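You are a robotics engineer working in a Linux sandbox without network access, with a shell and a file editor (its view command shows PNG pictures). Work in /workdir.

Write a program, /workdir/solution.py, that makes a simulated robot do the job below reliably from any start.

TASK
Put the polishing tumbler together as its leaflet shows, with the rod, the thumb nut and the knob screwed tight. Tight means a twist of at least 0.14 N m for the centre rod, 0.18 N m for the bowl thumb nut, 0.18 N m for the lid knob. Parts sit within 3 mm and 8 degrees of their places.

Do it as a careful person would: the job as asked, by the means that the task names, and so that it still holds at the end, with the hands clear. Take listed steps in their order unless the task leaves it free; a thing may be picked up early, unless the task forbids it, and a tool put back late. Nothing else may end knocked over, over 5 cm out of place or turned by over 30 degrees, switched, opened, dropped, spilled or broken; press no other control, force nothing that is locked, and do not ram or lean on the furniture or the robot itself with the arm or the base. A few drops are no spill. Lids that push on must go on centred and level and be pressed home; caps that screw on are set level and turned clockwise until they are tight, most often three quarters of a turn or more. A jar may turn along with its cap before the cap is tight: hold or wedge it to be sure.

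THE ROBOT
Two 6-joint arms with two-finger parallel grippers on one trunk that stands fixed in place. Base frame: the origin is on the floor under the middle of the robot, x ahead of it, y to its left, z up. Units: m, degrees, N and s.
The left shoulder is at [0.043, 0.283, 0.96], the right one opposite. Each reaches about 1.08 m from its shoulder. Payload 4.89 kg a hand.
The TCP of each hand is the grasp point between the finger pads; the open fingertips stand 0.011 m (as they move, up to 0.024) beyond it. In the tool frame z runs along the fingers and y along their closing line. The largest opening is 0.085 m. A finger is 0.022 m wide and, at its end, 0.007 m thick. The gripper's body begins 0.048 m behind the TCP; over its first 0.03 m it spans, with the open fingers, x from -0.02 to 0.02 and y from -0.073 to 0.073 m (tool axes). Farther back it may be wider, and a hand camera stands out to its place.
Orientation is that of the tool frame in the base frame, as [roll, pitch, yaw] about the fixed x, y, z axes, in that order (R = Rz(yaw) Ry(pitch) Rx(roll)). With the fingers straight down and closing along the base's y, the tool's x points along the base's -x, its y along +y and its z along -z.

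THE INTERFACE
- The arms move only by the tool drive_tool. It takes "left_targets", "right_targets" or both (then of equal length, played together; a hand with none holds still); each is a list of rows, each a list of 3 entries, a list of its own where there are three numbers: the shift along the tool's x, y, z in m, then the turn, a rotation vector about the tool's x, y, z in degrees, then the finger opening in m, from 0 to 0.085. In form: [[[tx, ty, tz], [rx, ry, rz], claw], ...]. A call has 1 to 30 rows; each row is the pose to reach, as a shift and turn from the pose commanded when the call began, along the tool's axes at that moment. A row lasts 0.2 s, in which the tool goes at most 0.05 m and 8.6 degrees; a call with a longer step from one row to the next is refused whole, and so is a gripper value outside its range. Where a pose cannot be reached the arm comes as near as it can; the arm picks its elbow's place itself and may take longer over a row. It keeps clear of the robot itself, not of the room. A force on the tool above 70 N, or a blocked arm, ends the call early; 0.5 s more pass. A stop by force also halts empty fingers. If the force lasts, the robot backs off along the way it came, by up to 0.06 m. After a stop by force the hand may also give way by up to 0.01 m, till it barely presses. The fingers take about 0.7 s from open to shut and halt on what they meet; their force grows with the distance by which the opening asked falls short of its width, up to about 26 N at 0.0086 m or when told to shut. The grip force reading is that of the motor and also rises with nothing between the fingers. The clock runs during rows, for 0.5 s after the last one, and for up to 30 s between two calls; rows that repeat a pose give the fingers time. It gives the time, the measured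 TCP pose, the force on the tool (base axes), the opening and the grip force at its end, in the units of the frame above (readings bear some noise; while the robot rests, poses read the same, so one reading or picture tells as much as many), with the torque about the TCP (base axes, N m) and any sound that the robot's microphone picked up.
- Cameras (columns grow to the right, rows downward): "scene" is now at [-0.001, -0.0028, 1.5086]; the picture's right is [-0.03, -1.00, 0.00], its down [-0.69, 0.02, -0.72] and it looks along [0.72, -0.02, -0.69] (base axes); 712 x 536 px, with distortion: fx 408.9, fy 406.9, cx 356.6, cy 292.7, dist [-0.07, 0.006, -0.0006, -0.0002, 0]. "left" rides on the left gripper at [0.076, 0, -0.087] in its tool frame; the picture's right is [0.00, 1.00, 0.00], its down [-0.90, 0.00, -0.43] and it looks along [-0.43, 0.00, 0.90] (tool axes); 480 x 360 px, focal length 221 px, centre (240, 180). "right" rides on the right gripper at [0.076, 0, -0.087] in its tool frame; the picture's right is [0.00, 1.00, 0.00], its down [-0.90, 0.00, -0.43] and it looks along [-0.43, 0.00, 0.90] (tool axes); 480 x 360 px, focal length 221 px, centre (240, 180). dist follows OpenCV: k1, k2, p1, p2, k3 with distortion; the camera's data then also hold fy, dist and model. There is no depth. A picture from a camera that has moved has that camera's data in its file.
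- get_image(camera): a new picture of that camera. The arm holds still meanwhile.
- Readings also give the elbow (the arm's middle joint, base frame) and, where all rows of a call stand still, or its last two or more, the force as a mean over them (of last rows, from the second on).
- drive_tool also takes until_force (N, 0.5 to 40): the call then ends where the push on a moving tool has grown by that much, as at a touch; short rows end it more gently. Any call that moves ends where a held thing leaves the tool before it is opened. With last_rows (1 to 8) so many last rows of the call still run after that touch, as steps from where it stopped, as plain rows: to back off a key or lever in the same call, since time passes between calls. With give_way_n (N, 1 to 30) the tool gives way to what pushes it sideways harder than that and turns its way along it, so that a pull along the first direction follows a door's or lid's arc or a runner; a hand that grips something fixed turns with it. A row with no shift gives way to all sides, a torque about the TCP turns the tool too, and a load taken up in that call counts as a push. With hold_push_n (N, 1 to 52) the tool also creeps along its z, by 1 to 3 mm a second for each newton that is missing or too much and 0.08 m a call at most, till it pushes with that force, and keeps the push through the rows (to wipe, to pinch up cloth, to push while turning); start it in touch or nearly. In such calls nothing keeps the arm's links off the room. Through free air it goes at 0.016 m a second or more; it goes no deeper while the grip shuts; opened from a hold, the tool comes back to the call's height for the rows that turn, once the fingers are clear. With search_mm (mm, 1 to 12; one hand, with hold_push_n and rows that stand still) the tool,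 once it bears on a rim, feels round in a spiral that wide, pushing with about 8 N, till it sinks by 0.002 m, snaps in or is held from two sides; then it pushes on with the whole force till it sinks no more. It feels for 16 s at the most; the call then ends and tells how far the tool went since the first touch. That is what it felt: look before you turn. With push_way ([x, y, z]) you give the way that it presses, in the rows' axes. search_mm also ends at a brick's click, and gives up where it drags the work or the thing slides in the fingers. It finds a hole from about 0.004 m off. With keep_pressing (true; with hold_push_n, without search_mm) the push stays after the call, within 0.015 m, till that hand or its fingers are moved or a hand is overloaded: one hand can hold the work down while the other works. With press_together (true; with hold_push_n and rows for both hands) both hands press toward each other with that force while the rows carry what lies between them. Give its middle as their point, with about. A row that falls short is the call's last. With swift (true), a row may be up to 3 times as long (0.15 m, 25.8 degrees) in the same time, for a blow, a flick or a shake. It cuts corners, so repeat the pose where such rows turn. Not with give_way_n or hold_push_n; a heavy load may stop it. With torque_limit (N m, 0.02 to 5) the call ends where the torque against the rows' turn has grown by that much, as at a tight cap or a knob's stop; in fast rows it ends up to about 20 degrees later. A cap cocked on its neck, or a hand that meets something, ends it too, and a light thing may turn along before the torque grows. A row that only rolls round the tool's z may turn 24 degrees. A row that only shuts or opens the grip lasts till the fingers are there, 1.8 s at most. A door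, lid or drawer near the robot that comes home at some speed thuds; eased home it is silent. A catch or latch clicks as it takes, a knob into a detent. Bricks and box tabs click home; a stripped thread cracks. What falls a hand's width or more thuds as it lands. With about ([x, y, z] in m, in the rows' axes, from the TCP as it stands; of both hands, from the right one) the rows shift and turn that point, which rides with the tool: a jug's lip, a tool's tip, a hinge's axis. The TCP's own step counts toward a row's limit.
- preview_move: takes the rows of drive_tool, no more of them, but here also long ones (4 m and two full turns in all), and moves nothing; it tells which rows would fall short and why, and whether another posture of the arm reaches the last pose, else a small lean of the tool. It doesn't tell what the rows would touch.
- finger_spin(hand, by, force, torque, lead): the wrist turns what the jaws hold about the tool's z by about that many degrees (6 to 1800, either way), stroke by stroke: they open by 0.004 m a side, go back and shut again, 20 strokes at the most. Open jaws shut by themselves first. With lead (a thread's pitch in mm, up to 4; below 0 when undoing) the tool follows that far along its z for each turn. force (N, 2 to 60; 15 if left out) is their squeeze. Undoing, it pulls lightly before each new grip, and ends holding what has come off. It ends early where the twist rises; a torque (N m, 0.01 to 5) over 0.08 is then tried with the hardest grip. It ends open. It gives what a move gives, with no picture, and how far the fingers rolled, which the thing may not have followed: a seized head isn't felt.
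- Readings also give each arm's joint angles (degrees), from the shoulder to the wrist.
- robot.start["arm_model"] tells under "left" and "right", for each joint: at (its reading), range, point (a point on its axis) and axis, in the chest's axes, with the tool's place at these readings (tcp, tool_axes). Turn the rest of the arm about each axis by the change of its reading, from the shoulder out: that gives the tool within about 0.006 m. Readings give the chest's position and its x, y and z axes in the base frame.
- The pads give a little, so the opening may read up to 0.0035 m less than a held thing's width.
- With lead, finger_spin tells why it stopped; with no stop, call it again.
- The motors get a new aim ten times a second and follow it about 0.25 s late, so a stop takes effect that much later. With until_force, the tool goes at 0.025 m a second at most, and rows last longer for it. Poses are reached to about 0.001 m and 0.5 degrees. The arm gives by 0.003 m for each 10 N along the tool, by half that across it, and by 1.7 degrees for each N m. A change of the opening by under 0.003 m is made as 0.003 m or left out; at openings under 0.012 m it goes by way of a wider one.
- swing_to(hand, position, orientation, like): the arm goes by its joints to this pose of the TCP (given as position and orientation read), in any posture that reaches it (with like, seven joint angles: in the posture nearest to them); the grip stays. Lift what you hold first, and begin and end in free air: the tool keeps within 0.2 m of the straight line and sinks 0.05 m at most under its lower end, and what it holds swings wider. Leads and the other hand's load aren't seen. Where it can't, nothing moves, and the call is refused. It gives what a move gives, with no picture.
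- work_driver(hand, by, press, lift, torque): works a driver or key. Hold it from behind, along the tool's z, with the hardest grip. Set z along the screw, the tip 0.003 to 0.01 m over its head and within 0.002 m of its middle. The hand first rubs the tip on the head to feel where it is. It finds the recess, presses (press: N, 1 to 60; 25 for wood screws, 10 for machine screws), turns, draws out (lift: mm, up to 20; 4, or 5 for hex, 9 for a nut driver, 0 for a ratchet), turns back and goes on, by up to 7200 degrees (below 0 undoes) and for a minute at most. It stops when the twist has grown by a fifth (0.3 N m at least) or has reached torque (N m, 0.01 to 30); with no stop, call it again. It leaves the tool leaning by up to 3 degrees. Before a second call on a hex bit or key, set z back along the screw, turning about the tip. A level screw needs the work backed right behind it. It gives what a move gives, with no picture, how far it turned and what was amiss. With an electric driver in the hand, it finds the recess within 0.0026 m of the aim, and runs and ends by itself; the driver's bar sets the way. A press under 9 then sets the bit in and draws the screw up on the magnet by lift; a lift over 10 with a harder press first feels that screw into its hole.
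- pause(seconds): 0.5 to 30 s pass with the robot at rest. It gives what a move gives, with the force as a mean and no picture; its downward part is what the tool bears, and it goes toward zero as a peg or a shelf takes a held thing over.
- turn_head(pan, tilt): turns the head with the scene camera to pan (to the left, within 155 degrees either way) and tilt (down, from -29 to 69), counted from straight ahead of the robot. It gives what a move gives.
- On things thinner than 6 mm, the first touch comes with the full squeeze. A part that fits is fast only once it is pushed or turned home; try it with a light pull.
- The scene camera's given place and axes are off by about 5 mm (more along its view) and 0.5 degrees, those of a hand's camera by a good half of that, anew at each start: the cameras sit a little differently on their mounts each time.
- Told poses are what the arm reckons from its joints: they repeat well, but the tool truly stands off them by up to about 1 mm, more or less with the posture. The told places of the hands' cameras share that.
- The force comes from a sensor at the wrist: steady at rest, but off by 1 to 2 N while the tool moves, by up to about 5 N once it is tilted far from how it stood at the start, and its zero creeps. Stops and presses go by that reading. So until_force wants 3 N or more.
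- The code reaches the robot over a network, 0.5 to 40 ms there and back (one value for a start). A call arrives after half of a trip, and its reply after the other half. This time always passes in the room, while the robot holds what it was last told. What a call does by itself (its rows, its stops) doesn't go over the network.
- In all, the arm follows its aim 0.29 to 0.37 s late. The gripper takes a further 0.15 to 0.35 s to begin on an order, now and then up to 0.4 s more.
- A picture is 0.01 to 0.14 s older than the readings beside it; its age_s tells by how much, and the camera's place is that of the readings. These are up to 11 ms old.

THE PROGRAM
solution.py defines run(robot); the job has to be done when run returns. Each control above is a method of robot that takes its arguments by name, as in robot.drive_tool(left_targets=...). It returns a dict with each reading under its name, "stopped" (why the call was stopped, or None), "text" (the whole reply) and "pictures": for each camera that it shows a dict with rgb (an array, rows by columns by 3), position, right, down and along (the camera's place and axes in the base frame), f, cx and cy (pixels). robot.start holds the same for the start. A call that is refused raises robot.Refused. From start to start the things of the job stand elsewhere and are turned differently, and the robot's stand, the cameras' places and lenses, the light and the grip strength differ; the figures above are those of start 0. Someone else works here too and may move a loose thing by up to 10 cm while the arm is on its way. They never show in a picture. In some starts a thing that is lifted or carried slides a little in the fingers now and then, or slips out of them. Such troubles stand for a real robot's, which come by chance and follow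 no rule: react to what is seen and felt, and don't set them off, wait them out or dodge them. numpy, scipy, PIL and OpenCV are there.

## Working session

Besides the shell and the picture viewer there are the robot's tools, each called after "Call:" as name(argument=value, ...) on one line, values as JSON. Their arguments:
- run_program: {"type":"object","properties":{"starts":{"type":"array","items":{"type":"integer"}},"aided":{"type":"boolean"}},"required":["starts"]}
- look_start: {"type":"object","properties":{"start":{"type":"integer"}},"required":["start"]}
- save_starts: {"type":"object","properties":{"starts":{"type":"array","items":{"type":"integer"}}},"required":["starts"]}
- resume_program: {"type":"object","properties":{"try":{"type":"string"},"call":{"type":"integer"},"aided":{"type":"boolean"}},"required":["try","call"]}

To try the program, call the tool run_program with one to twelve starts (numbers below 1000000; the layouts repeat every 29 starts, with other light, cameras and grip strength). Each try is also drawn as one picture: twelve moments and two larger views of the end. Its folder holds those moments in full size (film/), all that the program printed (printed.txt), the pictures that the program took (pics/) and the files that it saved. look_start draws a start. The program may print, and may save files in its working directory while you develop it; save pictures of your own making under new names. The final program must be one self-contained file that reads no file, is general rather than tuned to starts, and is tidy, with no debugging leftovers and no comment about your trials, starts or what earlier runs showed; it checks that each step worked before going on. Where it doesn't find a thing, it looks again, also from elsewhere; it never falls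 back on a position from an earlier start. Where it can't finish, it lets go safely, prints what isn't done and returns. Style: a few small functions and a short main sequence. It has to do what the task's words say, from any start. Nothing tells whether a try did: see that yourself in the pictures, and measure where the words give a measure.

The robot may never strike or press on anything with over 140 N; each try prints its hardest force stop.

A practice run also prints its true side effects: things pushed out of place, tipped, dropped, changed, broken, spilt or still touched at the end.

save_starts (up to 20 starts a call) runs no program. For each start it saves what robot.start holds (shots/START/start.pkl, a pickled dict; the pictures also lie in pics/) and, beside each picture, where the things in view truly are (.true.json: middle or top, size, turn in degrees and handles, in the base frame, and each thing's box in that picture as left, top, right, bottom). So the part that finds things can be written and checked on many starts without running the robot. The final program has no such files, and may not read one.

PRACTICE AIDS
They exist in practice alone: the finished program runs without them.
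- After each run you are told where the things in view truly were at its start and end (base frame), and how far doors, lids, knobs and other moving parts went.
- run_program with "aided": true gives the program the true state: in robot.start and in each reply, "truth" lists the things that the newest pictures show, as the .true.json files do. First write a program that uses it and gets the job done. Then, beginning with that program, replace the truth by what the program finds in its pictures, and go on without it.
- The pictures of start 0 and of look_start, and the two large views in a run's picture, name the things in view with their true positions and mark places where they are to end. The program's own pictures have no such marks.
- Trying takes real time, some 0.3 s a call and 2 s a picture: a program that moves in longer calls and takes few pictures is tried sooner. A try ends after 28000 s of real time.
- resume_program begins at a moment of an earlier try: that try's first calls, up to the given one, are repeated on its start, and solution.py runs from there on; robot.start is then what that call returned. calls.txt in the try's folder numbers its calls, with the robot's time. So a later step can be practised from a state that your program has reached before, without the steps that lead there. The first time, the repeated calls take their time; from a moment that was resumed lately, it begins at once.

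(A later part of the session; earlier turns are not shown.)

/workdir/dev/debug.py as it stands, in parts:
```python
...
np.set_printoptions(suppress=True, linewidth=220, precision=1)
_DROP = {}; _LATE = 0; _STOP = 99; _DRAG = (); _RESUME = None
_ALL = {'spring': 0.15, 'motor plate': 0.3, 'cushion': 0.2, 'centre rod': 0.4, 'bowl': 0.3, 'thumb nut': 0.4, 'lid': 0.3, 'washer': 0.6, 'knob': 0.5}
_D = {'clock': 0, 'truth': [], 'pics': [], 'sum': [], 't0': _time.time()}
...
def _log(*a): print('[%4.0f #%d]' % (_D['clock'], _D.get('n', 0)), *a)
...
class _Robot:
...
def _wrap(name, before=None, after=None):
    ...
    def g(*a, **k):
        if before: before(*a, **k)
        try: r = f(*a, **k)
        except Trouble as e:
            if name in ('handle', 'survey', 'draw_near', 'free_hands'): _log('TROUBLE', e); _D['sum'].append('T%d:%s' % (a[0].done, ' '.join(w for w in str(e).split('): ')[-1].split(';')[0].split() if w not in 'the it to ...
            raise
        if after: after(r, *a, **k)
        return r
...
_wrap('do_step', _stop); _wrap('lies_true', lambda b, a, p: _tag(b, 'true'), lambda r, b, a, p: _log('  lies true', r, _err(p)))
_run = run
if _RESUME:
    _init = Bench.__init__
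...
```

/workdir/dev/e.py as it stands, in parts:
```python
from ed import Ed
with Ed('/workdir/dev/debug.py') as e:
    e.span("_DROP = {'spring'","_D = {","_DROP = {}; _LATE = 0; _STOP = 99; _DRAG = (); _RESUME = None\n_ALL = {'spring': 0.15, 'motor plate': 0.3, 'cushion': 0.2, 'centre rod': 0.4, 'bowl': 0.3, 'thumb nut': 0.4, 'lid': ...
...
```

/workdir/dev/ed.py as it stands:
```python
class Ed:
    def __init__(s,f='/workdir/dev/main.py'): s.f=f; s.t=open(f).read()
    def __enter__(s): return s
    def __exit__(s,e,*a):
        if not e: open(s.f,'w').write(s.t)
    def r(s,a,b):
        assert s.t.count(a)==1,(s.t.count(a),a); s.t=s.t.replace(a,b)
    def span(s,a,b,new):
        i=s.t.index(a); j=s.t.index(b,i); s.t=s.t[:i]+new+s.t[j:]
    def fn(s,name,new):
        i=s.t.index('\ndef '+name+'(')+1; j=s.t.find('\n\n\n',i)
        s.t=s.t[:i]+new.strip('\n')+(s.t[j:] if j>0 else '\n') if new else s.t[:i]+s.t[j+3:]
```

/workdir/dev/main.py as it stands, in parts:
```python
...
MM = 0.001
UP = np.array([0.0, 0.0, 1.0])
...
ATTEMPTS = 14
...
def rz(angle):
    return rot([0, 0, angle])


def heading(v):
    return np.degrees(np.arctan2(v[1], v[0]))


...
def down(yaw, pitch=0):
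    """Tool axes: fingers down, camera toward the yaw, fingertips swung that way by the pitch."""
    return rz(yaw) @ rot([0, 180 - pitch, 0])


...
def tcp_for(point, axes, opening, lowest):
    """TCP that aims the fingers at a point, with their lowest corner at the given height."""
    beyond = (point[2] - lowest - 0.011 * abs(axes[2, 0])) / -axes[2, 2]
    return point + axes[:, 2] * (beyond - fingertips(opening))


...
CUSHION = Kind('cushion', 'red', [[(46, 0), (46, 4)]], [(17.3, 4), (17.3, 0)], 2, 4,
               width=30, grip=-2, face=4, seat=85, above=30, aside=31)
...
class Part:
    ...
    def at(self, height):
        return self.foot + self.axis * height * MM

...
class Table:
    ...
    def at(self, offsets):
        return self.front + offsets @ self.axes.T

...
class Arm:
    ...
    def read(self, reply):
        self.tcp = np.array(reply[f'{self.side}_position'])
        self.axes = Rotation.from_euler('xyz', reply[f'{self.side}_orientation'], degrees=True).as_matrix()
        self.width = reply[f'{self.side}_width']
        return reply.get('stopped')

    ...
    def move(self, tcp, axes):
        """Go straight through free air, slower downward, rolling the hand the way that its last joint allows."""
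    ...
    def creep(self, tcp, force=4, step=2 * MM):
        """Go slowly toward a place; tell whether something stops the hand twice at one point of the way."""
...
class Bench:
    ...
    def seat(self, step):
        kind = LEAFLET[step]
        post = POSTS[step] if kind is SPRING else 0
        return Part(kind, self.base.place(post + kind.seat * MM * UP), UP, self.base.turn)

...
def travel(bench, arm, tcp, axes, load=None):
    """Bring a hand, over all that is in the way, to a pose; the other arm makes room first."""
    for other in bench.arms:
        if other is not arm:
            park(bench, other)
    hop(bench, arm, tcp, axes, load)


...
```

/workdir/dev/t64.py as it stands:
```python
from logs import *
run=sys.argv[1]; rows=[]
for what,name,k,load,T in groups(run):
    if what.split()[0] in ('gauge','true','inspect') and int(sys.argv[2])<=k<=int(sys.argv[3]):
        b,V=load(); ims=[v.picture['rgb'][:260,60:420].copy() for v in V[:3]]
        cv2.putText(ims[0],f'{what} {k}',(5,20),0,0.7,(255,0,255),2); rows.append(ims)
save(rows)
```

View /workdir/pics/m.png

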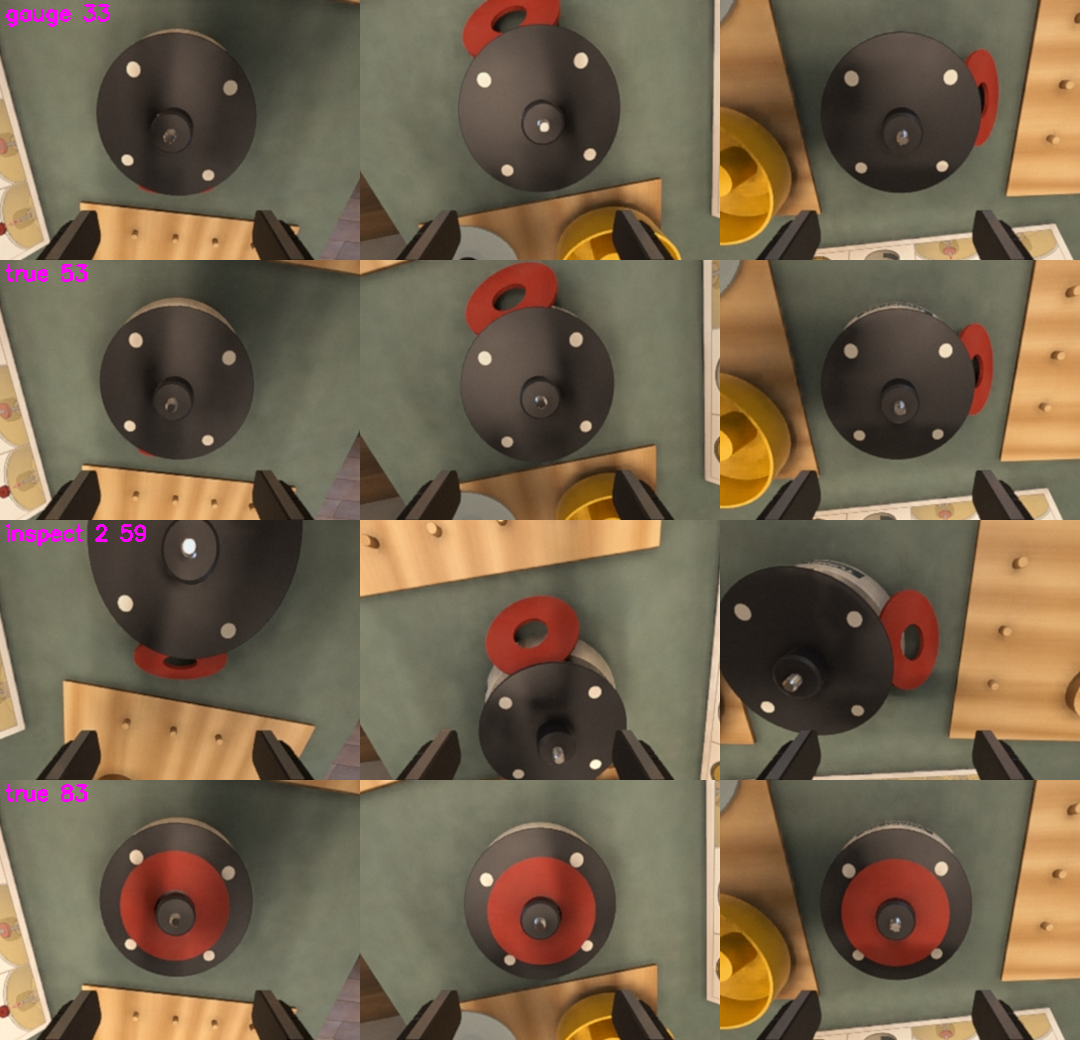

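```bash
cd /workdir; python - <<'E'
s=open('dev/debug.py').read()
s=s.replace("_RESUME = None\n","_RESUME = None; _OFFS = []\n",1)
s=s.replace("_run = run\n","""def _offset(r, b, g, p, goal):
    if _OFFS and p.kind is CUSHION:
        d = _OFFS.pop(0); ang = _D['rng'].uniform(0, 360); a = g.arm; _log('OFFSET', d, round(ang)); _D['sum'].append('O%d' % d)
        a.move(a.tcp + 9 * MM * UP, a.axes); a.move(a.tcp + d * MM * rz(ang)[:, 0], a.axes)
if _OFFS: _wrap('insert', None, _offset); ATTEMPTS = 3 * len(_OFFS)
_run = run
""",1)
open('dev/debug.py','w').write(s)
E
sed 's/_RESUME = None/_RESUME = (5, 0.826, -0.082, 43)/; s/_STOP = 99/_STOP = 6/; s/_OFFS = \[\]/_OFFS = [50, 35, 22, 12, 8, 5]/' dev/debug.py | cat dev/main.py - > solution.py
```

```text
(no output)
```

Call:
resume_program(try="044_start810017", call=169, aided=true)

```text
start 810017: the program ran to its end; ended at 1171 s after 388 calls; force stops 0; side effects: none; picture: runs/050_start810017/film.png
truly, at the start (base frame, m): tumbler base middle [0.826, -0.082, 0.771], turned -92.0 degrees; coil spring middle [0.857, 0.031, 0.748], turned 179.0 degrees; coil spring middle [0.645, 0.09, 0.763], turned -115.0 degrees; coil spring middle [0.784, 0.073, 0.763], turned -2.0 degrees; coil spring middle [0.736, 0.095, 0.763], turned -47.0 degrees; motor plate middle [0.876, 0.222, 0.792], turned -91.0 degrees; rubber cushion middle [0.706, 0.223, 0.762], turned -91.0 degrees; tumbler bowl middle [0.875, -0.289, 0.783], turned -91.0 degrees; tumbler lid middle [0.662, -0.286, 0.76], turned 20.0 degrees; lid washer middle [0.654, -0.431, 0.758], turned -91.0 degrees; centre rod middle [1.005, -0.451, 0.753], turned -125.0 degrees; bowl thumb nut middle [0.861, -0.437, 0.755], turned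 -107.0 degrees; lid knob middle [0.734, -0.432, 0.757], turned -91.0 degrees; spring board middle [0.791, 0.182, 0.752], turned -91.0 degrees; bowl board middle [0.785, -0.338, 0.754], turned -91.0 degrees
truly, at the end (base frame, m): tumbler base middle [0.826, -0.082, 0.771], turned -92.0 degrees; coil spring middle [0.788, -0.117, 0.805], turned -134.0 degrees; coil spring middle [0.791, -0.044, 0.805], turned 19.0 degrees; coil spring middle [0.865, -0.046, 0.805], turned -34.0 degrees; motor plate middle [0.826, -0.082, 0.814], turned -92.0 degrees; rubber cushion middle [0.824, -0.076, 0.844], turned -93.0 degrees; tumbler bowl middle [0.875, -0.289, 0.783], turned -91.0 degrees; tumbler lid middle [0.662, -0.286, 0.76], turned 20.0 degrees; lid washer middle [0.654, -0.431, 0.758], turned -91.0 degrees; centre rod middle [1.005, -0.451, 0.753], turned -125.0 degrees; bowl thumb nut middle [0.861, -0.437, 0.755], turned -107.0 degrees; lid knob middle [0.734, -0.432, 0.757], turned -91.0 degrees
                                                                                                                                                                                                                                                                                                                                                                                                                                                                                                                                                                                                                                                                                                                                                                                                                                                                                                                                                                                                                                                                                                                                                                                                                                                                                                                                                                                                                                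                                                                                                                                                                                                                                                                                                                                                                                                                                                                                                                                                                                                                                                                                                                                                                                                                                                                                                                                                                                      
SUM t=1171 real=1037 c-3 O50 c-3 T5:not its seat c-3 O35 c-4 T5:not its seat c10 c0 T5:fingers met some c1x2 T5:fingers met some c0x2 O22 c10 T5:no hand gets at c9x2 O12 c2
```

```bash
cd /workdir; grep -v "survey \(base\|bowl\|lid\|washer\|thumb\|knob\|centre\)" runs/050_start810017/printed.txt | cut -c1-200 | sed -n '20,200p'; cd dev; OMP_NUM_THREADS=1 python t64.py 050_start810017 330 999
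```

```text
[ 484 #63] TROUBLE the cushion is not on its seat
cushion: the cushion is not on its seat
[ 513 #83]   survey cushion at [952.4  35.3   8. ] tilt 0 hd 0 turn 0.0 sc 0.65
[ 530 #89] gauge right motor plate at [826.6 -82.6  30. ] tilt 0 hd 0 turn 43.0 sc 0.00 | ERR [-0.4 -0.6  0.5] tilt 0 turn 43 mount [ 1.7  2.4 -1.4 -1.2  0.1 -0.3]
[ 541 #93]       r drive_tool ['until_force'] [826.6 -82.6  99.5] F [0.6, 0.0, 1.4] w 77.7 stopped in row 30 (right hand): touch
[ 542 #94]       r drive_tool ['until_force'] [826.5 -82.6  99.4] F [0.3, -0.2, 1.8] w 77.7 stopped in row 4 (right hand): touch
[ 542 #94]   FELT cushion -3.3
[ 542 #95]   seat cushion at [826.6 -82.6  85. ] tilt 0 hd 0 turn 43.0 sc 0.00 | ERR [-125.4 -118.6   80. ] tilt 173 turn 22
[ 561 #103] gauge left motor plate at [826.3 -81.5  30. ] tilt 0 hd 0 turn 43.0 sc 0.00 | ERR [-0.7  0.5  0.5] tilt 0 turn 43 mount [ 0.7 -1.8 -4.  -0.4  1.4  0.2]
[ 579 #112] inspect left cushion at [952.1  36.7   6.3] tilt 8 hd -89 turn 0.0 sc 0.92 | ERR [0.1 0.5 1.3] tilt 173 turn 22
[ 579 #112]   pick tool tilt 12 roll 65 width 30 open 42 bite 5.3 cost 94
[ 592 #117]   gripped w 26.7 [922.   26.2  30.6]
[ 598 #121]   in hand cushion at [826.2 -81.1 129.9] tilt 0 hd 69 turn 58.3 sc 0.92 | ERR [ 0.3  0.9 -0.1] tilt 176 turn 82 tool tilt 20 yaw -21 w 25.5
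[ 600 #122]   lowered [0.4 0.2 0.7]
[ 600 #122]   inserted [0.4 0.2 0.7]
[ 600 #122] OFFSET 35 314
[ 618 #129]       l drive_tool ['until_force'] [825.5 -80.7  99.7] F [0.3, 0.8, 1.6] w 77.7 stopped in row 18 (left hand): touch
[ 619 #130]       l drive_tool ['until_force'] [825.4 -81.1  99.8] F [0.8, 1.1, 1.9] w 77.7 stopped in row 3 (left hand): touch
[ 619 #130]   FELT cushion -3.5
[ 619 #131]   seat cushion at [826.3 -81.5  85. ] tilt 0 hd 0 turn 43.0 sc 0.00 | ERR [-36.7  40.5  -4. ] tilt 156 turn 83
[ 619 #131] TROUBLE the cushion is not on its seat
cushion: the cushion is not on its seat
[ 651 #152]   survey cushion at [891.7 -89.6  37.7] tilt 55 hd -46 turn 0.0 sc 0.51
[ 683 #158] gauge right motor plate at [826.6 -82.6  30. ] tilt 0 hd 0 turn 43.0 sc 0.00 | ERR [-0.4 -0.6  0.5] tilt 0 turn 43 mount [ 1.7  2.4 -1.4 -1.2  0.1 -0.3]
[ 692 #162]       r drive_tool ['until_force'] [826.8 -83.4 112.5] F [0.3, -0.5, 2.1] w 77.7 stopped in row 21 (right hand): touch
[ 694 #163]       r drive_tool ['until_force'] [826.7 -83.2 112.4] F [0.8, -1.3, 2.3] w 77.7 stopped in row 4 (right hand): touch
[ 694 #163]   FELT cushion 9.7
[ 694 #164]   seat cushion at [826.6 -82.6  85. ] tilt 0 hd 0 turn 43.0 sc 0.00 | ERR [-38.4  42.4  -4. ] tilt 158 turn 78
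[ 702 #168]       r drive_tool ['until_force'] [826.9 -82.4 103.2] F [-0.8, -0.1, 1.9] w 77.1 stopped in row 23 (right hand): touch
[ 703 #169]       r drive_tool ['until_force'] [827.  -82.5 103. ] F [-0.1, 0.7, 1.9] w 77.1 stopped in row 4 (right hand): touch
[ 703 #169]   FELT cushion 0.3
[ 703 #170]   seat cushion at [826.6 -82.6  85. ] tilt 0 hd 0 turn 43.0 sc 0.00 | ERR [-39.4  44.4   0. ] tilt 180 turn 77
[ 718 #178]   lies true False cushion at [828.2 -80.6  85.3] tilt 0 hd 0 turn 43.0 sc 0.00 | ERR [-37.8  46.4   0.3] tilt 180 turn 77
[ 732 #184] inspect right cushion at [ 866.5 -127.6   85.8] tilt 0 hd 0 turn 0.0 sc 0.93 | ERR [ 0.5 -0.6  0.8] tilt 180 turn 77
[ 732 #184]   pick tool tilt 0 roll 13 width 30 open 42 bite 6.0 cost 91
[ 740 #187]       r drive_tool ['until_force'] [858.9 -96.5 112. ] F [0.8, -0.3, 1.1] w 42.3 stopped in row 6 (right hand): touch
[ 741 #188]       r drive_tool ['until_force'] [858.8 -96.5 111.9] F [-0.2, -0.3, 1.2] w 42.3 stopped in row 2 (right hand): touch
[ 741 #188] TROUBLE the fingers met something on their way to the cushion
cushion: the fingers met something on their way to the cushion
[ 771 #208]   survey cushion at [ 850.5 -285.1   12.7] tilt 0 hd 0 turn 0.0 sc 0.36
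[ 771 #208]   survey cushion at [ 866.6 -127.1   86.3] tilt 0 hd 0 turn 0.0 sc 0.74
[ 810 #214] gauge right motor plate at [826.4 -82.4  30. ] tilt 0 hd 0 turn 43.0 sc 0.00 | ERR [ 0.4 -0.4  0.5] tilt 0 turn 43 mount [ 1.7  2.4 -1.4 -1.2  0.1 -0.3]
[ 820 #218]       r drive_tool ['until_force'] [826.5 -82.7 103.1] F [0.3, 0.0, 1.1] w 77.1 stopped in row 29 (right hand): touch
[ 821 #219]       r drive_tool ['until_force'] [826.6 -82.7 103.2] F [-0.5, -0.1, 1.8] w 77.1 stopped in row 4 (right hand): touch
[ 821 #219]   FELT cushion 0.5
[ 821 #220]   seat cushion at [826.4 -82.4  85. ] tilt 0 hd 0 turn 43.0 sc 0.00 | ERR [-39.6  44.6   0. ] tilt 180 turn 77
[ 828 #224]       r drive_tool ['until_force'] [826.6 -82.7 103.3] F [0.3, -0.4, 0.8] w 77.1 stopped in row 16 (right hand): touch
[ 829 #225]       r drive_tool ['until_force'] [826.5 -82.7 103.3] F [-0.5, -0.4, 1.5] w 77.1 stopped in row 4 (right hand): touch
[ 829 #225]   FELT cushion 0.6
[ 829 #226]   seat cushion at [826.4 -82.4  85. ] tilt 0 hd 0 turn 43.0 sc 0.00 | ERR [-39.6  44.6   0. ] tilt 180 turn 77
[ 844 #234]   lies true False cushion at [827.4 -81.2  85.6] tilt 0 hd 0 turn 43.0 sc 0.00 | ERR [-38.6  45.8   0.6] tilt 180 turn 77
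[ 858 #240] inspect right cushion at [ 866.4 -127.4   86.2] tilt 0 hd 0 turn 0.0 sc 0.94 | ERR [ 0.4 -0.4  1.2] tilt 180 turn 77
[ 858 #240]   pick tool tilt 0 roll 102 width 30 open 42 bite 6.0 cost 93
[ 866 #243]       r drive_tool ['until_force'] [ 836.  -119.7  111.7] F [-0.3, -0.4, 1.1] w 42.3 stopped in row 6 (right hand): touch
[ 868 #244]       r drive_tool ['until_force'] [ 835.8 -119.7  111.6] F [0.2, -0.4, 1.1] w 42.3 stopped in row 2 (right hand): touch
[ 868 #244] TROUBLE the fingers met something on their way to the cushion
cushion: the fingers met something on their way to the cushion
[ 896 #264]   survey cushion at [ 866.9 -126.7   85.2] tilt 0 hd 0 turn 0.0 sc 0.81
[ 916 #270] gauge right motor plate at [826.5 -82.5  30. ] tilt 0 hd 0 turn 43.0 sc 0.00 | ERR [ 0.5 -0.5  0.5] tilt 0 turn 43 mount [ 1.7  2.4 -1.4 -1.2  0.1 -0.3]
[ 926 #274]       r drive_tool ['until_force'] [826.  -82.5 102.9] F [-0.8, 0.0, 1.7] w 77.1 stopped in row 28 (right hand): touch
[ 928 #275]       r drive_tool ['until_force'] [826.  -82.5 102.8] F [-0.1, 0.6, 1.4] w 77.1 stopped in row 4 (right hand): touch
[ 928 #275]   FELT cushion 0.1
[ 928 #276]   seat cushion at [826.5 -82.5  85. ] tilt 0 hd 0 turn 43.0 sc 0.00 | ERR [-40.5  44.5   0. ] tilt 180 turn 77
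[ 934 #280]       r drive_tool ['until_force'] [826.1 -81.7 103.1] F [-0.3, 0.6, 1.4] w 77.1 stopped in row 16 (right hand): touch
[ 936 #281]       r drive_tool ['until_force'] [826.1 -82.6 103. ] F [-0.1, 0.6, 0.9] w 77.1 stopped in row 4 (right hand): touch
[ 936 #281]   FELT cushion 0.3
[ 936 #282]   seat cushion at [826.5 -82.5  85. ] tilt 0 hd 0 turn 43.0 sc 0.00 | ERR [-40.5  44.5   0. ] tilt 180 turn 77
[ 951 #290]   lies true False cushion at [827.  -81.5  85.3] tilt 0 hd 0 turn 43.0 sc 0.00 | ERR [-40.   45.5   0.3] tilt 180 turn 77
[ 966 #296] inspect right cushion at [ 866.4 -127.8   86.4] tilt 0 hd 0 turn 0.0 sc 0.94 | ERR [-0.6 -0.8  1.4] tilt 180 turn 77
[ 966 #296]   pick tool tilt 0 roll -63 width 30 open 42 bite 6.0 cost 94
[ 975 #300]   gripped w 31.5 [ 836.5 -119.9  109.1]
[ 980 #304]   in hand cushion at [826.2 -83.1 130.9] tilt 0 hd -74 turn 27.9 sc 0.94 | ERR [ 0.2 -1.1  1.9] tilt 180 turn 14 tool tilt 0 yaw 13 w 31.5
[ 982 #305]   lowered [ 0.1  0.4 -0. ]
[ 982 #305]   inserted [ 0.1  0.4 -0. ]
[ 982 #305] OFFSET 22 261
[ 997 #312]       r drive_tool ['until_force'] [826.4 -82.6 112.7] F [-0.5, -0.8, 1.6] w 77.7 stopped in row 9 (right hand): touch
[ 999 #313]       r drive_tool ['until_force'] [826.5 -82.8 112.6] F [-0.2, -0.6, 1.8] w 77.7 stopped in row 4 (right hand): touch
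[ 999 #313]   FELT cushion 9.9
[ 999 #314]   seat cushion at [826.5 -82.5  85. ] tilt 0 hd 0 turn 43.0 sc 0.00 | ERR [  7.5  18.5 -25. ] tilt 146 turn 26
[ 999 #314] TROUBLE no hand gets at the cushion
cushion: no hand gets at the cushion
[1031 #334]   survey cushion at [ 650.1 -397.1   43. ] tilt 69 hd -175 turn 0.0 sc 0.31
[1031 #334]   survey cushion at [818.9 -99.4 110.2] tilt 34 hd -96 turn 0.0 sc 0.66
[1076 #340] gauge right motor plate at [826.1 -82.2  30. ] tilt 0 hd 0 turn 43.0 sc 0.00 | ERR [ 0.1 -0.2  0.5] tilt 0 turn 43 mount [ 1.7  2.4 -1.4 -1.2  0.1 -0.3]
[1086 #344]       r drive_tool ['until_force'] [826.3 -82.1 112.3] F [-0.4, -0.8, 1.6] w 77.7 stopped in row 22 (right hand): touch
[1087 #345]       r drive_tool ['until_force'] [826.4 -82.3 111.9] F [0.0, -0.8, 1.5] w 77.7 stopped in row 4 (right hand): touch
[1087 #345]   FELT cushion 9.2
[1087 #346]   seat cushion at [826.1 -82.2  85. ] tilt 0 hd 0 turn 43.0 sc 0.00 | ERR [  7.1  19.8 -26. ] tilt 145 turn 30
[1094 #350]       r drive_tool ['until_force'] [826.4 -82.6 112.2] F [-0.2, -0.4, 1.7] w 77.7 stopped in row 15 (right hand): touch
[1095 #351]       r drive_tool ['until_force'] [826.4 -82.8 111.8] F [-0.2, -0.7, 2.3] w 77.7 stopped in row 4 (right hand): touch
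[1095 #351]   FELT cushion 9.1
[1095 #352]   seat cushion at [826.1 -82.2  85. ] tilt 0 hd 0 turn 43.0 sc 0.00 | ERR [  6.1  19.8 -26. ] tilt 145 turn 31
[1114 #360] inspect right cushion at [818.9 -99.8 110. ] tilt 33 hd -96 turn 0.0 sc 0.92 | ERR [-0.2 -0.9  0.7] tilt 147 turn 24
[1114 #360]   pick tool tilt 33 roll -78 width 30 open 42 bite 6.0 cost 104
[1126 #364]   gripped w 30.0 [ 786.8 -108.1  127.4]
[1132 #368]   in hand cushion at [825.8 -82.3 131.4] tilt 0 hd -22 turn 27.1 sc 0.92 | ERR [ 1.8 -2.3  1.4] tilt 177 turn 51 tool tilt 0 yaw 22 w 30.0
[1134 #369]   lowered [-0.1 -0.  -0. ]
[1134 #369]   inserted [-0.1 -0.  -0. ]
[1134 #369] OFFSET 12 51
[1150 #376]       r drive_tool ['until_force'] [826.  -81.7 105.1] F [-0.3, -1.4, 2.0] w 77.1 stopped in row 13 (right hand): touch
[1151 #377]       r drive_tool ['until_force'] [825.9 -81.7 104.8] F [-0.1, -0.9, 1.9] w 77.1 stopped in row 4 (right hand): touch
[1151 #377]   FELT cushion 2.1
[1151 #378]   seat cushion at [826.1 -82.2  85. ] tilt 0 hd 0 turn 43.0 sc 0.00 | ERR [  1.1  -7.2 -17. ] tilt 155 turn 43
[1167 #386]   lies true False cushion at [825.8 -78.4  87.1] tilt 0 hd 0 turn 43.0 sc 0.92 | ERR [  1.8  -2.4 -14.9] tilt 157 turn 42
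Stopped: The numpy boolean negative, the `-` operator, is not supported, use the `~` operator or the logical_not function instead.. Not done: cushion, centre rod, bowl, thumb nut, lid, washer, knob
                                                                                                                                                                                                        
SUM t=1171 real=1037 c-3 O50 c-3 T5:not its seat c-3 O35 c-4 T5:not its seat c10 c0 T5:fingers met some c1x2 T5:fingers met some c0x2 O22 c10 T5:no hand gets at c9x2 O12 c2
```

View /workdir/pics/m.png

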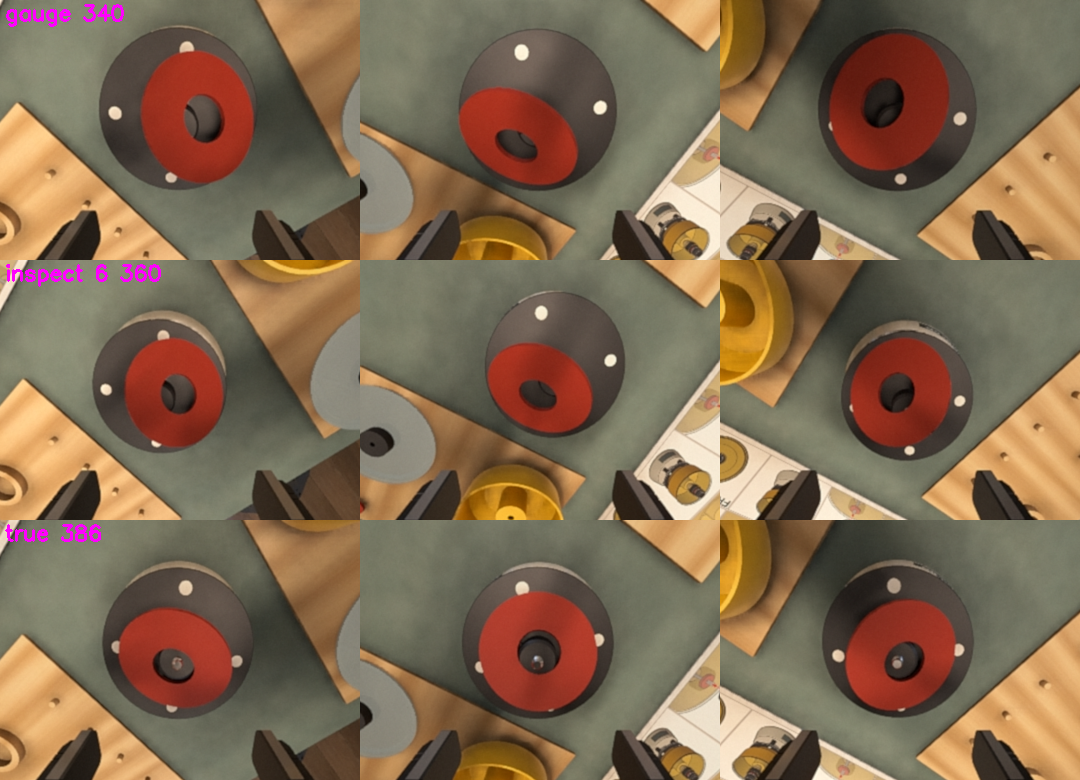

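```bash
cd /workdir/dev; cat > e58.py <<'E'
from ed import Ed
with Ed('main.py') as e:
    e.r("key=lambda part: -part.felt - part.score * (1 + 0.3 * part.upright))", "key=lambda part: (not part.felt, -part.score * (1 + 0.3 * part.upright)))")
    e.r("> 0.6 * grasp.bite", "> 0.7 * grasp.bite")
E
python e58.py; cd ..; sed 's/_RESUME = None/_RESUME = (5, 0.826, -0.082, 43)/; s/_STOP = 99/_STOP = 6/; s/_OFFS = \[\]/_OFFS = [8, 5, 4]/' dev/debug.py | cat dev/main.py - > solution.py; tail -5 runs/050_start810017/calls.txt; head -3 runs/050_start810017/calls.txt
```

```text
553 1163.6 s drive_tool
554 1163.6 s get_image
555 1167.1 s drive_tool
556 1167.1 s get_image
557 1171.0 s drive_tool
1 3.0 s drive_tool
2 4.3 s drive_tool
3 7.0 s drive_tool
```

Call:
resume_program(try="050_start810017", call=557, aided=true)

```text
start 810017: the program ran to its end; ended at 1435 s after 109 calls; force stops 0; side effects: none; picture: runs/051_start810017/film.png
truly, at the start (base frame, m): tumbler base middle [0.826, -0.082, 0.771], turned -92.0 degrees; coil spring middle [0.857, 0.031, 0.748], turned 179.0 degrees; coil spring middle [0.645, 0.09, 0.763], turned -115.0 degrees; coil spring middle [0.784, 0.073, 0.763], turned -2.0 degrees; coil spring middle [0.736, 0.095, 0.763], turned -47.0 degrees; motor plate middle [0.876, 0.222, 0.792], turned -91.0 degrees; rubber cushion middle [0.706, 0.223, 0.762], turned -91.0 degrees; tumbler bowl middle [0.875, -0.289, 0.783], turned -91.0 degrees; tumbler lid middle [0.662, -0.286, 0.76], turned 20.0 degrees; lid washer middle [0.654, -0.431, 0.758], turned -91.0 degrees; centre rod middle [1.005, -0.451, 0.753], turned -125.0 degrees; bowl thumb nut middle [0.861, -0.437, 0.755], turned -107.0 degrees; lid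 knob middle [0.734, -0.432, 0.757], turned -91.0 degrees; spring board middle [0.791, 0.182, 0.752], turned -91.0 degrees; bowl board middle [0.785, -0.338, 0.754], turned -91.0 degrees
truly, at the end (base frame, m): tumbler base middle [0.826, -0.082, 0.771], turned -92.0 degrees; coil spring middle [0.788, -0.117, 0.805], turned -134.0 degrees; coil spring middle [0.791, -0.043, 0.805], turned 19.0 degrees; coil spring middle [0.865, -0.046, 0.805], turned -34.0 degrees; motor plate middle [0.826, -0.081, 0.814], turned -92.0 degrees; rubber cushion middle [0.826, -0.083, 0.827], turned -88.0 degrees; tumbler bowl middle [0.875, -0.289, 0.783], turned -91.0 degrees; tumbler lid middle [0.662, -0.286, 0.76], turned 20.0 degrees; lid washer middle [0.654, -0.431, 0.758], turned -91.0 degrees; centre rod middle [1.005, -0.451, 0.753], turned -125.0 degrees; bowl thumb nut middle [0.861, -0.437, 0.755], turned -107.0 degrees; lid knob middle [0.734, -0.432, 0.757], turned -91.0 degrees
                                                                                                                                                                                                                                                                                                                                                                                                                                                                                                                                                                                                                                                                                                                                                                                                                                                                                                                                                                                                                                                                                                                                                                                                                                                                                                                                                                                                                                                    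                                                                                                                                                                                                                                                                                                                                                                                                                                                                                                                                                                                                                                                                                                                                                                                                                                                                                                                                                                                                                                                                                                
SUM t=1435 real=837 c2x2 T5:not where was c1x2
```

```bash
cd /workdir; grep -v "survey \(base\|bowl\|lid\|washer\|thumb\|knob\|centre\)" runs/051_start810017/printed.txt | grep -v "drive_tool\|^cushion" | cut -c1-180 | head -120
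```

```text
[1193 #17]   survey cushion at [ 660.4 -400.1   41.9] tilt 66 hd -13 turn 0.0 sc 0.33
[1193 #17]   survey cushion at [828.7 -78.3  99.6] tilt 25 hd 112 turn 0.0 sc 0.59
[1236 #23] gauge right motor plate at [826.1 -82.1  30. ] tilt 0 hd 0 turn 43.0 sc 0.00 | ERR [ 0.1 -0.1  0.5] tilt 0 turn 43 mount [ 1.8  2.5 -1.4 -1.2  0.2 -0.2]
[1248 #28]   FELT cushion 1.6
[1248 #29]   seat cushion at [826.1 -82.1  85. ] tilt 0 hd 0 turn 43.0 sc 0.00 | ERR [  2.1  -6.1 -17. ] tilt 156 turn 42
[1256 #34]   FELT cushion 1.6
[1256 #35]   seat cushion at [826.1 -82.1  85. ] tilt 0 hd 0 turn 43.0 sc 0.00 | ERR [  2.1  -4.1 -16. ] tilt 157 turn 42
[1271 #43]   lies true False cushion at [824.6 -81.5  86.6] tilt 0 hd 0 turn 43.0 sc 0.00 | ERR [ -0.4  -3.5 -14.4] tilt 158 turn 42
[1289 #49] inspect right cushion at [825.1 -79.7 102.6] tilt 22 hd 111 turn 0.0 sc 0.93 | ERR [-0.2 -1.   1.4] tilt 158 turn 42
[1306 #55] inspect right cushion at [825.1 -79.7 103.1] tilt 23 hd 111 turn 0.0 sc 0.91 | ERR [-0.1 -1.   2. ] tilt 158 turn 42
[1323 #62] TROUBLE the cushion is not where it was
[1350 #80]   survey cushion at [ 658.6 -396.5   40.4] tilt 61 hd -1 turn 0.0 sc 0.31
[1350 #80]   survey cushion at [825.3 -79.6 102.1] tilt 22 hd 112 turn 0.0 sc 0.64
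[1395 #86] gauge right motor plate at [826. -82.  30.] tilt 0 hd 0 turn 43.0 sc 0.00 | ERR [-0.  -0.   0.5] tilt 0 turn 43 mount [ 1.8  2.5 -1.4 -1.2  0.2 -0.2]
[1406 #91]   FELT cushion 1.4
[1406 #92]   seat cushion at [826. -82.  85.] tilt 0 hd 0 turn 43.0 sc 0.00 | ERR [  1.  -3. -16.] tilt 158 turn 42
[1415 #98]   FELT cushion 1.0
[1415 #99]   seat cushion at [826. -82.  85.] tilt 0 hd 0 turn 43.0 sc 0.00 | ERR [  1.  -2. -14.] tilt 160 turn 45
[1431 #107]   lies true True cushion at [826.5 -83.   86. ] tilt 0 hd 0 turn 43.0 sc 0.00 | ERR [0.5 0.  1. ] tilt 180 turn 47
Stopped: debug stop. Not done: centre rod, bowl, thumb nut, lid, washer, knob
                                                                                                                                                                                    
SUM t=1435 real=837 c2x2 T5:not where was c1x2
```

```bash
cd /workdir; sed 's/_RESUME = None/_RESUME = (5, 0.826, -0.082, 43)/; s/_STOP = 99/_STOP = 6/; s/_OFFS = \[\]/_OFFS = [7, 6]/; s/ang = _D\[.rng.\].uniform(0, 360)/ang = 15/' dev/debug.py | cat dev/main.py - > solution.py; grep -c "ang = 15" solution.py
```

```text
1
```

Call:
resume_program(try="044_start810017", call=169, aided=true)

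```text
start 810017: the program ran to its end; ended at 983 s after 270 calls; force stops 0; side effects: none; picture: runs/052_start810017/film.png
truly, at the start (base frame, m): tumbler base middle [0.826, -0.082, 0.771], turned -92.0 degrees; coil spring middle [0.857, 0.031, 0.748], turned 179.0 degrees; coil spring middle [0.645, 0.09, 0.763], turned -115.0 degrees; coil spring middle [0.784, 0.073, 0.763], turned -2.0 degrees; coil spring middle [0.736, 0.095, 0.763], turned -47.0 degrees; motor plate middle [0.876, 0.222, 0.792], turned -91.0 degrees; rubber cushion middle [0.706, 0.223, 0.762], turned -91.0 degrees; tumbler bowl middle [0.875, -0.289, 0.783], turned -91.0 degrees; tumbler lid middle [0.662, -0.286, 0.76], turned 20.0 degrees; lid washer middle [0.654, -0.431, 0.758], turned -91.0 degrees; centre rod middle [1.005, -0.451, 0.753], turned -125.0 degrees; bowl thumb nut middle [0.861, -0.437, 0.755], turned -107.0 degrees; lid knob middle [0.734, -0.432, 0.757], turned -91.0 degrees; spring board middle [0.791, 0.182, 0.752], turned -91.0 degrees; bowl board middle [0.785, -0.338, 0.754], turned -91.0 degrees
truly, at the end (base frame, m): tumbler base middle [0.826, -0.082, 0.771], turned -92.0 degrees; coil spring middle [0.789, -0.118, 0.805], turned -134.0 degrees; coil spring middle [0.791, -0.044, 0.805], turned 19.0 degrees; coil spring middle [0.865, -0.046, 0.805], turned -34.0 degrees; motor plate middle [0.827, -0.082, 0.814], turned -92.0 degrees; rubber cushion middle [0.839, -0.079, 0.844], turned -98.0 degrees; tumbler bowl middle [0.697, -0.001, 0.775], turned -76.0 degrees; tumbler lid middle [0.662, -0.286, 0.76], turned 20.0 degrees; lid washer middle [0.654, -0.431, 0.758], turned -91.0 degrees; centre rod middle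 [1.005, -0.451, 0.753], turned -125.0 degrees; bowl thumb nut middle [0.861, -0.437, 0.755], turned -107.0 degrees; lid knob middle [0.734, -0.432, 0.757], turned -91.0 degrees
                                                                                                                                                                                                                                                                                                                                                                                                                                                                                                                                                                                                                                                                                                                                                                                                                                                                                                                                                                                                                                                                                                                                                                                                                                                                                                                                                                                                                                                                                                                                                                                                                                                                                                                                                                                                                                                                                                                                                                                                                                                                                                                                                                                                                                                                                                              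                                                                                                                                                               
SUM t=983 real=637 c-3 O7 c23 T5:no hand gets at c23x2 T5:not where was c23x2 T5:not where was c23x2 T5:not where was
```

```bash
cd /workdir; grep -v "survey \(base\|bowl\|lid\|washer\|thumb\|knob\|centre\)" runs/052_start810017/printed.txt | grep -v "drive_tool\|^cushion" | cut -c1-180 | head -120
```

```text
[ 403 #24]   survey cushion at [709.9 222.2  17.4] tilt 0 hd 0 turn 0.0 sc 0.86
[ 418 #30] gauge right motor plate at [826.5 -82.6  30. ] tilt 0 hd 0 turn 43.0 sc 0.00 | ERR [ 0.5 -0.6  0.5] tilt 0 turn 43 mount [ 1.7  2.5 -1.4 -1.1  0.1 -0.3]
[ 431 #35]   FELT cushion -3.3
[ 431 #36]   seat cushion at [826.5 -82.6  85. ] tilt 0 hd 0 turn 43.0 sc 0.00 | ERR [ 120.5 -305.6   65. ] tilt 0 turn 44
[ 449 #45] inspect right cushion at [706.8 222.6  21. ] tilt 0 hd 0 turn 0.0 sc 0.95 | ERR [ 0.8 -0.4  1. ] tilt 0 turn 44
[ 449 #45]   pick tool tilt 0 roll 4 width 30 open 42 bite 6.0 cost 41
[ 459 #49]   gripped w 30.3 [722.4 195.8  44. ]
[ 465 #53]   in hand cushion at [826.6 -82.4 131. ] tilt 0 hd -77 turn 73.2 sc 0.95 | ERR [-0.4  0.6 -0. ] tilt 0 turn 27 tool tilt 0 yaw 13 w 30.3
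[ 467 #54]   lowered [0.4 0.2 0.2]
[ 467 #54]   inserted [0.4 0.2 0.2]
[ 467 #54] OFFSET 7 15
[ 480 #61]   FELT cushion 22.5
[ 480 #62]   seat cushion at [826.5 -82.6  85. ] tilt 0 hd 0 turn 43.0 sc 0.00 | ERR [ -6.5   0.4 -22. ] tilt 0 turn 25
[ 480 #62] TROUBLE no hand gets at the cushion
[ 512 #82]   survey cushion at [ 644.7 -394.6   45.4] tilt 81 hd -172 turn 0.0 sc 0.31
[ 512 #82]   survey cushion at [833.3 -82.3 103.5] tilt 23 hd 3 turn 0.0 sc 0.66
[ 557 #88] gauge right motor plate at [826.6 -82.8  30. ] tilt 0 hd 0 turn 43.0 sc 0.00 | ERR [-0.4 -0.8  0.5] tilt 0 turn 43 mount [ 1.7  2.5 -1.4 -1.1  0.1 -0.3]
[ 566 #93]   FELT cushion 22.7
[ 566 #94]   seat cushion at [826.6 -82.8  85. ] tilt 0 hd 0 turn 43.0 sc 0.00 | ERR [ -8.4  -0.8 -22. ] tilt 0 turn 27
[ 573 #99]   FELT cushion 22.7
[ 573 #100]   seat cushion at [826.6 -82.8  85. ] tilt 0 hd 0 turn 43.0 sc 0.00 | ERR [-10.4  -1.8 -22. ] tilt 1 turn 29
[ 591 #108] inspect right cushion at [836.5 -81.3 104.2] tilt 24 hd 8 turn 0.0 sc 0.92 | ERR [ 0.3 -0.2  2. ] tilt 24 turn 33
[ 607 #114] inspect right cushion at [836.4 -81.5 104.3] tilt 24 hd 8 turn 0.0 sc 0.91 | ERR [ 0.2 -0.4  2.1] tilt 24 turn 33
[ 623 #121] TROUBLE the cushion is not where it was
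[ 652 #139]   survey cushion at [ 853.7 -272.3   15.3] tilt 0 hd 0 turn 0.0 sc 0.23
[ 652 #139]   survey cushion at [836.3 -81.6 104.2] tilt 24 hd 7 turn 0.0 sc 0.55
[ 696 #145] gauge right motor plate at [827.1 -82.6  30. ] tilt 0 hd 0 turn 43.0 sc 0.00 | ERR [ 0.1 -0.6  0.5] tilt 0 turn 43 mount [ 1.7  2.5 -1.4 -1.1  0.1 -0.3]
[ 705 #150]   FELT cushion 22.8
[ 705 #151]   seat cushion at [827.1 -82.6  85. ] tilt 0 hd 0 turn 43.0 sc 0.00 | ERR [-10.9  -1.6 -22. ] tilt 2 turn 30
[ 712 #156]   FELT cushion 22.6
[ 712 #157]   seat cushion at [827.1 -82.6  85. ] tilt 0 hd 0 turn 43.0 sc 0.00 | ERR [-11.9  -2.6 -22. ] tilt 1 turn 31
[ 730 #165] inspect right cushion at [837.7 -80.4 104.1] tilt 24 hd 12 turn 0.0 sc 0.92 | ERR [ 0.5 -0.2  1.9] tilt 24 turn 36
[ 746 #171] inspect right cushion at [837.8 -80.5 104. ] tilt 24 hd 11 turn 0.0 sc 0.92 | ERR [ 0.6 -0.3  1.9] tilt 24 turn 36
[ 764 #177] inspect right bowl at [ 875.5 -289.1    8. ] tilt 0 hd 0 turn 0.0 sc 0.80 | ERR [ 0.5 -0.1  0. ] tilt 0 turn 44
[ 764 #177]   pick tool tilt 0 roll -0 width 44 open 56 bite 12.0 cost 62
[ 775 #181]   gripped w 44.1 [ 875.7 -289.1   69.9]
[ 782 #185]   in hand bowl at [695.5   3.7  19.6] tilt 0 hd -165 turn 14.9 sc 0.80 | ERR [ 0.5 -0.3 -0.4] tilt 0 turn 59 tool tilt 0 yaw 15 w 44.1
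[ 786 #187]   lowered [ 0.1 -0.6  4.3]
[ 806 #197] inspect right cushion at [837.7 -80.6 103.9] tilt 24 hd 11 turn 0.0 sc 0.92 | ERR [ 0.5 -0.4  1.7] tilt 24 turn 36
[ 822 #203] inspect right cushion at [837.7 -80.5 104.1] tilt 24 hd 11 turn 0.0 sc 0.92 | ERR [ 0.5 -0.4  1.9] tilt 24 turn 36
[ 841 #211] TROUBLE the cushion is not where it was
[ 870 #229]   survey cushion at [ 660.  -397.6   41.9] tilt 66 hd -5 turn 0.0 sc 0.34
[ 870 #229]   survey cushion at [837.9 -80.7 103.5] tilt 24 hd 11 turn 0.0 sc 0.42
[ 913 #235] gauge right motor plate at [827.4 -82.4  30. ] tilt 0 hd 0 turn 43.0 sc 0.00 | ERR [ 0.4 -0.4  0.5] tilt 0 turn 43 mount [ 1.7  2.5 -1.4 -1.1  0.1 -0.3]
[ 922 #240]   FELT cushion 22.7
[ 922 #241]   seat cushion at [827.4 -82.4  85. ] tilt 0 hd 0 turn 43.0 sc 0.00 | ERR [-11.6  -2.4 -22. ] tilt 0 turn 32
[ 930 #246]   FELT cushion 22.8
[ 930 #247]   seat cushion at [827.4 -82.4  85. ] tilt 0 hd 0 turn 43.0 sc 0.00 | ERR [-11.6  -2.4 -22. ] tilt 0 turn 32
[ 946 #255] inspect right cushion at [837.9 -79.8 104.4] tilt 24 hd 14 turn 0.0 sc 0.92 | ERR [-0.3 -0.6  2.2] tilt 24 turn 37
[ 962 #261] inspect right cushion at [837.9 -79.9 104.2] tilt 24 hd 14 turn 0.0 sc 0.93 | ERR [-0.3 -0.7  2.1] tilt 24 turn 37
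[ 978 #268] TROUBLE the cushion is not where it was
Stopped: the cushion could not be fitted. Not done: cushion, centre rod, bowl, thumb nut, lid, washer, knob
                                                                                                                                                                                    
SUM t=983 real=637 c-3 O7 c23 T5:no hand gets at c23x2 T5:not where was c23x2 T5:not where was c23x2 T5:not where was
```

```bash
cd /workdir/dev; cat > e59.py <<'E'
from ed import Ed
with Ed('main.py') as e:
    e.r('''def fell_home(bench):''', '''def nudge(bench, arm, seat):
    """If the cushion hangs aslant on the hub, where it offers no grip, push it home by its low rim."""
    for part in bench.loose:
        if part.kind is CUSHION and not part.upright and norm((part.foot - seat.foot)[:2]) < 0.025:
            yaw, low = heading(seat.foot - arm.shoulder), heading(part.axis)
            arm.opening, axes = 0.02, down(yaw + (low - yaw + 90) % 180 - 90)
            start, end = (tcp_for(seat.foot + radius * rz(low)[:, 0], axes, arm.opening, seat.at(1.5)[2])
                          for radius in (0.08, 0.052))
            travel(bench, arm, start, axes)
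            arm.creep(end, step=MM)
            arm.move(start, axes)


def fell_home(bench):''')
    e.r('''        return False
    axes = down(heading(seat.foot - arm.shoulder))
''', '''        return False
    if seat.kind is CUSHION:
        nudge(bench, arm, seat)
    axes = down(heading(seat.foot - arm.shoulder))
''')
E
python e59.py; cd ..; sed 's/_RESUME = None/_RESUME = (5, 0.826, -0.082, 43)/; s/_STOP = 99/_STOP = 6/; s/_OFFS = \[\]/_OFFS = [7, 6]/; s/ang = _D\[.rng.\].uniform(0, 360)/ang = 15/' dev/debug.py | cat dev/main.py - > solution.py
```

```text
(no output)
```

Call:
resume_program(try="044_start810017", call=169, aided=true)

```text
start 810017: the program ran to its end; ended at 613 s after 116 calls; force stops 0; side effects: none; picture: runs/053_start810017/film.png
truly, at the start (base frame, m): tumbler base middle [0.826, -0.082, 0.771], turned -92.0 degrees; coil spring middle [0.857, 0.031, 0.748], turned 179.0 degrees; coil spring middle [0.645, 0.09, 0.763], turned -115.0 degrees; coil spring middle [0.784, 0.073, 0.763], turned -2.0 degrees; coil spring middle [0.736, 0.095, 0.763], turned -47.0 degrees; motor plate middle [0.876, 0.222, 0.792], turned -91.0 degrees; rubber cushion middle [0.706, 0.223, 0.762], turned -91.0 degrees; tumbler bowl middle [0.875, -0.289, 0.783], turned -91.0 degrees; tumbler lid middle [0.662, -0.286, 0.76], turned 20.0 degrees; lid washer middle [0.654, -0.431, 0.758], turned -91.0 degrees; centre rod middle [1.005, -0.451, 0.753], turned -125.0 degrees; bowl thumb nut middle [0.861, -0.437, 0.755], turned -107.0 degrees; lid knob middle [0.734, -0.432, 0.757], turned -91.0 degrees; spring board middle [0.791, 0.182, 0.752], turned -91.0 degrees; bowl board middle [0.785, -0.338, 0.754], turned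 -91.0 degrees
truly, at the end (base frame, m): tumbler base middle [0.826, -0.082, 0.771], turned -92.0 degrees; coil spring middle [0.789, -0.118, 0.805], turned -134.0 degrees; coil spring middle [0.791, -0.044, 0.805], turned 19.0 degrees; coil spring middle [0.865, -0.046, 0.805], turned -34.0 degrees; motor plate middle [0.827, -0.082, 0.814], turned -92.0 degrees; rubber cushion middle [0.826, -0.081, 0.827], turned -110.0 degrees; tumbler bowl middle [0.875, -0.289, 0.783], turned -91.0 degrees; tumbler lid middle [0.662, -0.286, 0.76], turned 20.0 degrees; lid washer middle [0.654, -0.431, 0.758], turned -91.0 degrees; centre rod middle [1.005, -0.451, 0.753], turned -125.0 degrees; bowl thumb nut middle [0.861, -0.437, 0.755], turned -107.0 degrees; lid knob middle [0.734, -0.432, 0.757], turned -91.0 degrees
                                                                                                                                                                                                                                                                                                                                                                                                                                                                                                                                                                                                                                                                                                                                                                                                                                                                                                                                                                                                                                                                                                                                                                                                                                                                                                                                                                                                                                                                                                                                                                                                                               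                                                                                                                                                                                                                                                                                                                                                                                                                                                                                                                                                                                                                                                                                                                                                                                                                                                                                                               
SUM t=613 real=235 c-3 O7 c3 T5:no hand gets at c1x2
```

```bash
cd /workdir; grep -v "survey \(base\|bowl\|lid\|washer\|thumb\|knob\|centre\)" runs/053_start810017/printed.txt | grep -v "^cushion" | cut -c1-180 | sed -n '12,70p'
```

```text
[ 464 #53]   in hand cushion at [826.1 -82.2 131.1] tilt 0 hd 13 turn 72.9 sc 0.97 | ERR [-0.8  0.8 -1.9] tilt 0 turn 27 tool tilt 0 yaw 13 w 30.3
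[ 466 #54]   lowered [-0.   0.3 -0.2]
[ 466 #54]   inserted [-0.   0.3 -0.2]
[ 466 #54] OFFSET 7 15
[ 482 #61]       r drive_tool ['until_force'] [826.1 -82.9 105.4] F [-0.2, 0.3, 1.9] w 77.1 stopped in row 14 (right hand): touch
[ 483 #62]       r drive_tool ['until_force'] [826.2 -83.1 105.2] F [-0.4, 0.6, 2.4] w 77.7 stopped in row 4 (right hand): touch
[ 483 #62]   FELT cushion 2.5
[ 483 #63]   seat cushion at [826.5 -82.4  85. ] tilt 0 hd 0 turn 43.0 sc 0.00 | ERR [ -0.5   3.6 -16. ] tilt 22 turn 23
[ 483 #63] TROUBLE no hand gets at the cushion
[ 515 #83]   survey cushion at [ 643.6 -394.8   45.5] tilt 82 hd -171 turn 0.0 sc 0.33
[ 515 #83]   survey cushion at [826.8 -85.9 102.5] tilt 22 hd -87 turn 0.0 sc 0.68
[ 560 #89] gauge right motor plate at [826.5 -82.6  30. ] tilt 0 hd 0 turn 43.0 sc 0.00 | ERR [ 0.5 -0.6  0.5] tilt 0 turn 43 mount [ 1.7  2.4 -1.4 -1.2  0.2 -0.2]
[ 584 #98]       r drive_tool ['until_force'] [826.4 -83.  103.3] F [0.4, -0.3, 1.2] w 77.1 stopped in row 27 (right hand): touch
[ 585 #99]       r drive_tool ['until_force'] [826.4 -83.  103.4] F [0.5, -0.5, 1.5] w 77.1 stopped in row 4 (right hand): touch
[ 585 #99]   FELT cushion 0.7
[ 585 #100]   seat cushion at [826.5 -82.6  85. ] tilt 0 hd 0 turn 43.0 sc 0.00 | ERR [ 0.5 -1.6  0. ] tilt 0 turn 25
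[ 592 #104]       r drive_tool ['until_force'] [826.  -82.8 103.5] F [-0.1, -0.1, 1.4] w 77.1 stopped in row 16 (right hand): touch
[ 593 #105]       r drive_tool ['until_force'] [826.  -82.8 103.4] F [0.0, -0.4, 1.8] w 77.1 stopped in row 4 (right hand): touch
[ 593 #105]   FELT cushion 0.7
[ 593 #106]   seat cushion at [826.5 -82.6  85. ] tilt 0 hd 0 turn 43.0 sc 0.00 | ERR [ 0.5 -1.6  0. ] tilt 0 turn 25
[ 610 #114]   lies true True cushion at [826.4 -81.5  85.7] tilt 0 hd 0 turn 43.0 sc 0.00 | ERR [ 0.4 -0.5  0.7] tilt 0 turn 25
Stopped: debug stop. Not done: centre rod, bowl, thumb nut, lid, washer, knob
                                                                                                                                                                                    
SUM t=613 real=235 c-3 O7 c3 T5:no hand gets at c1x2
```

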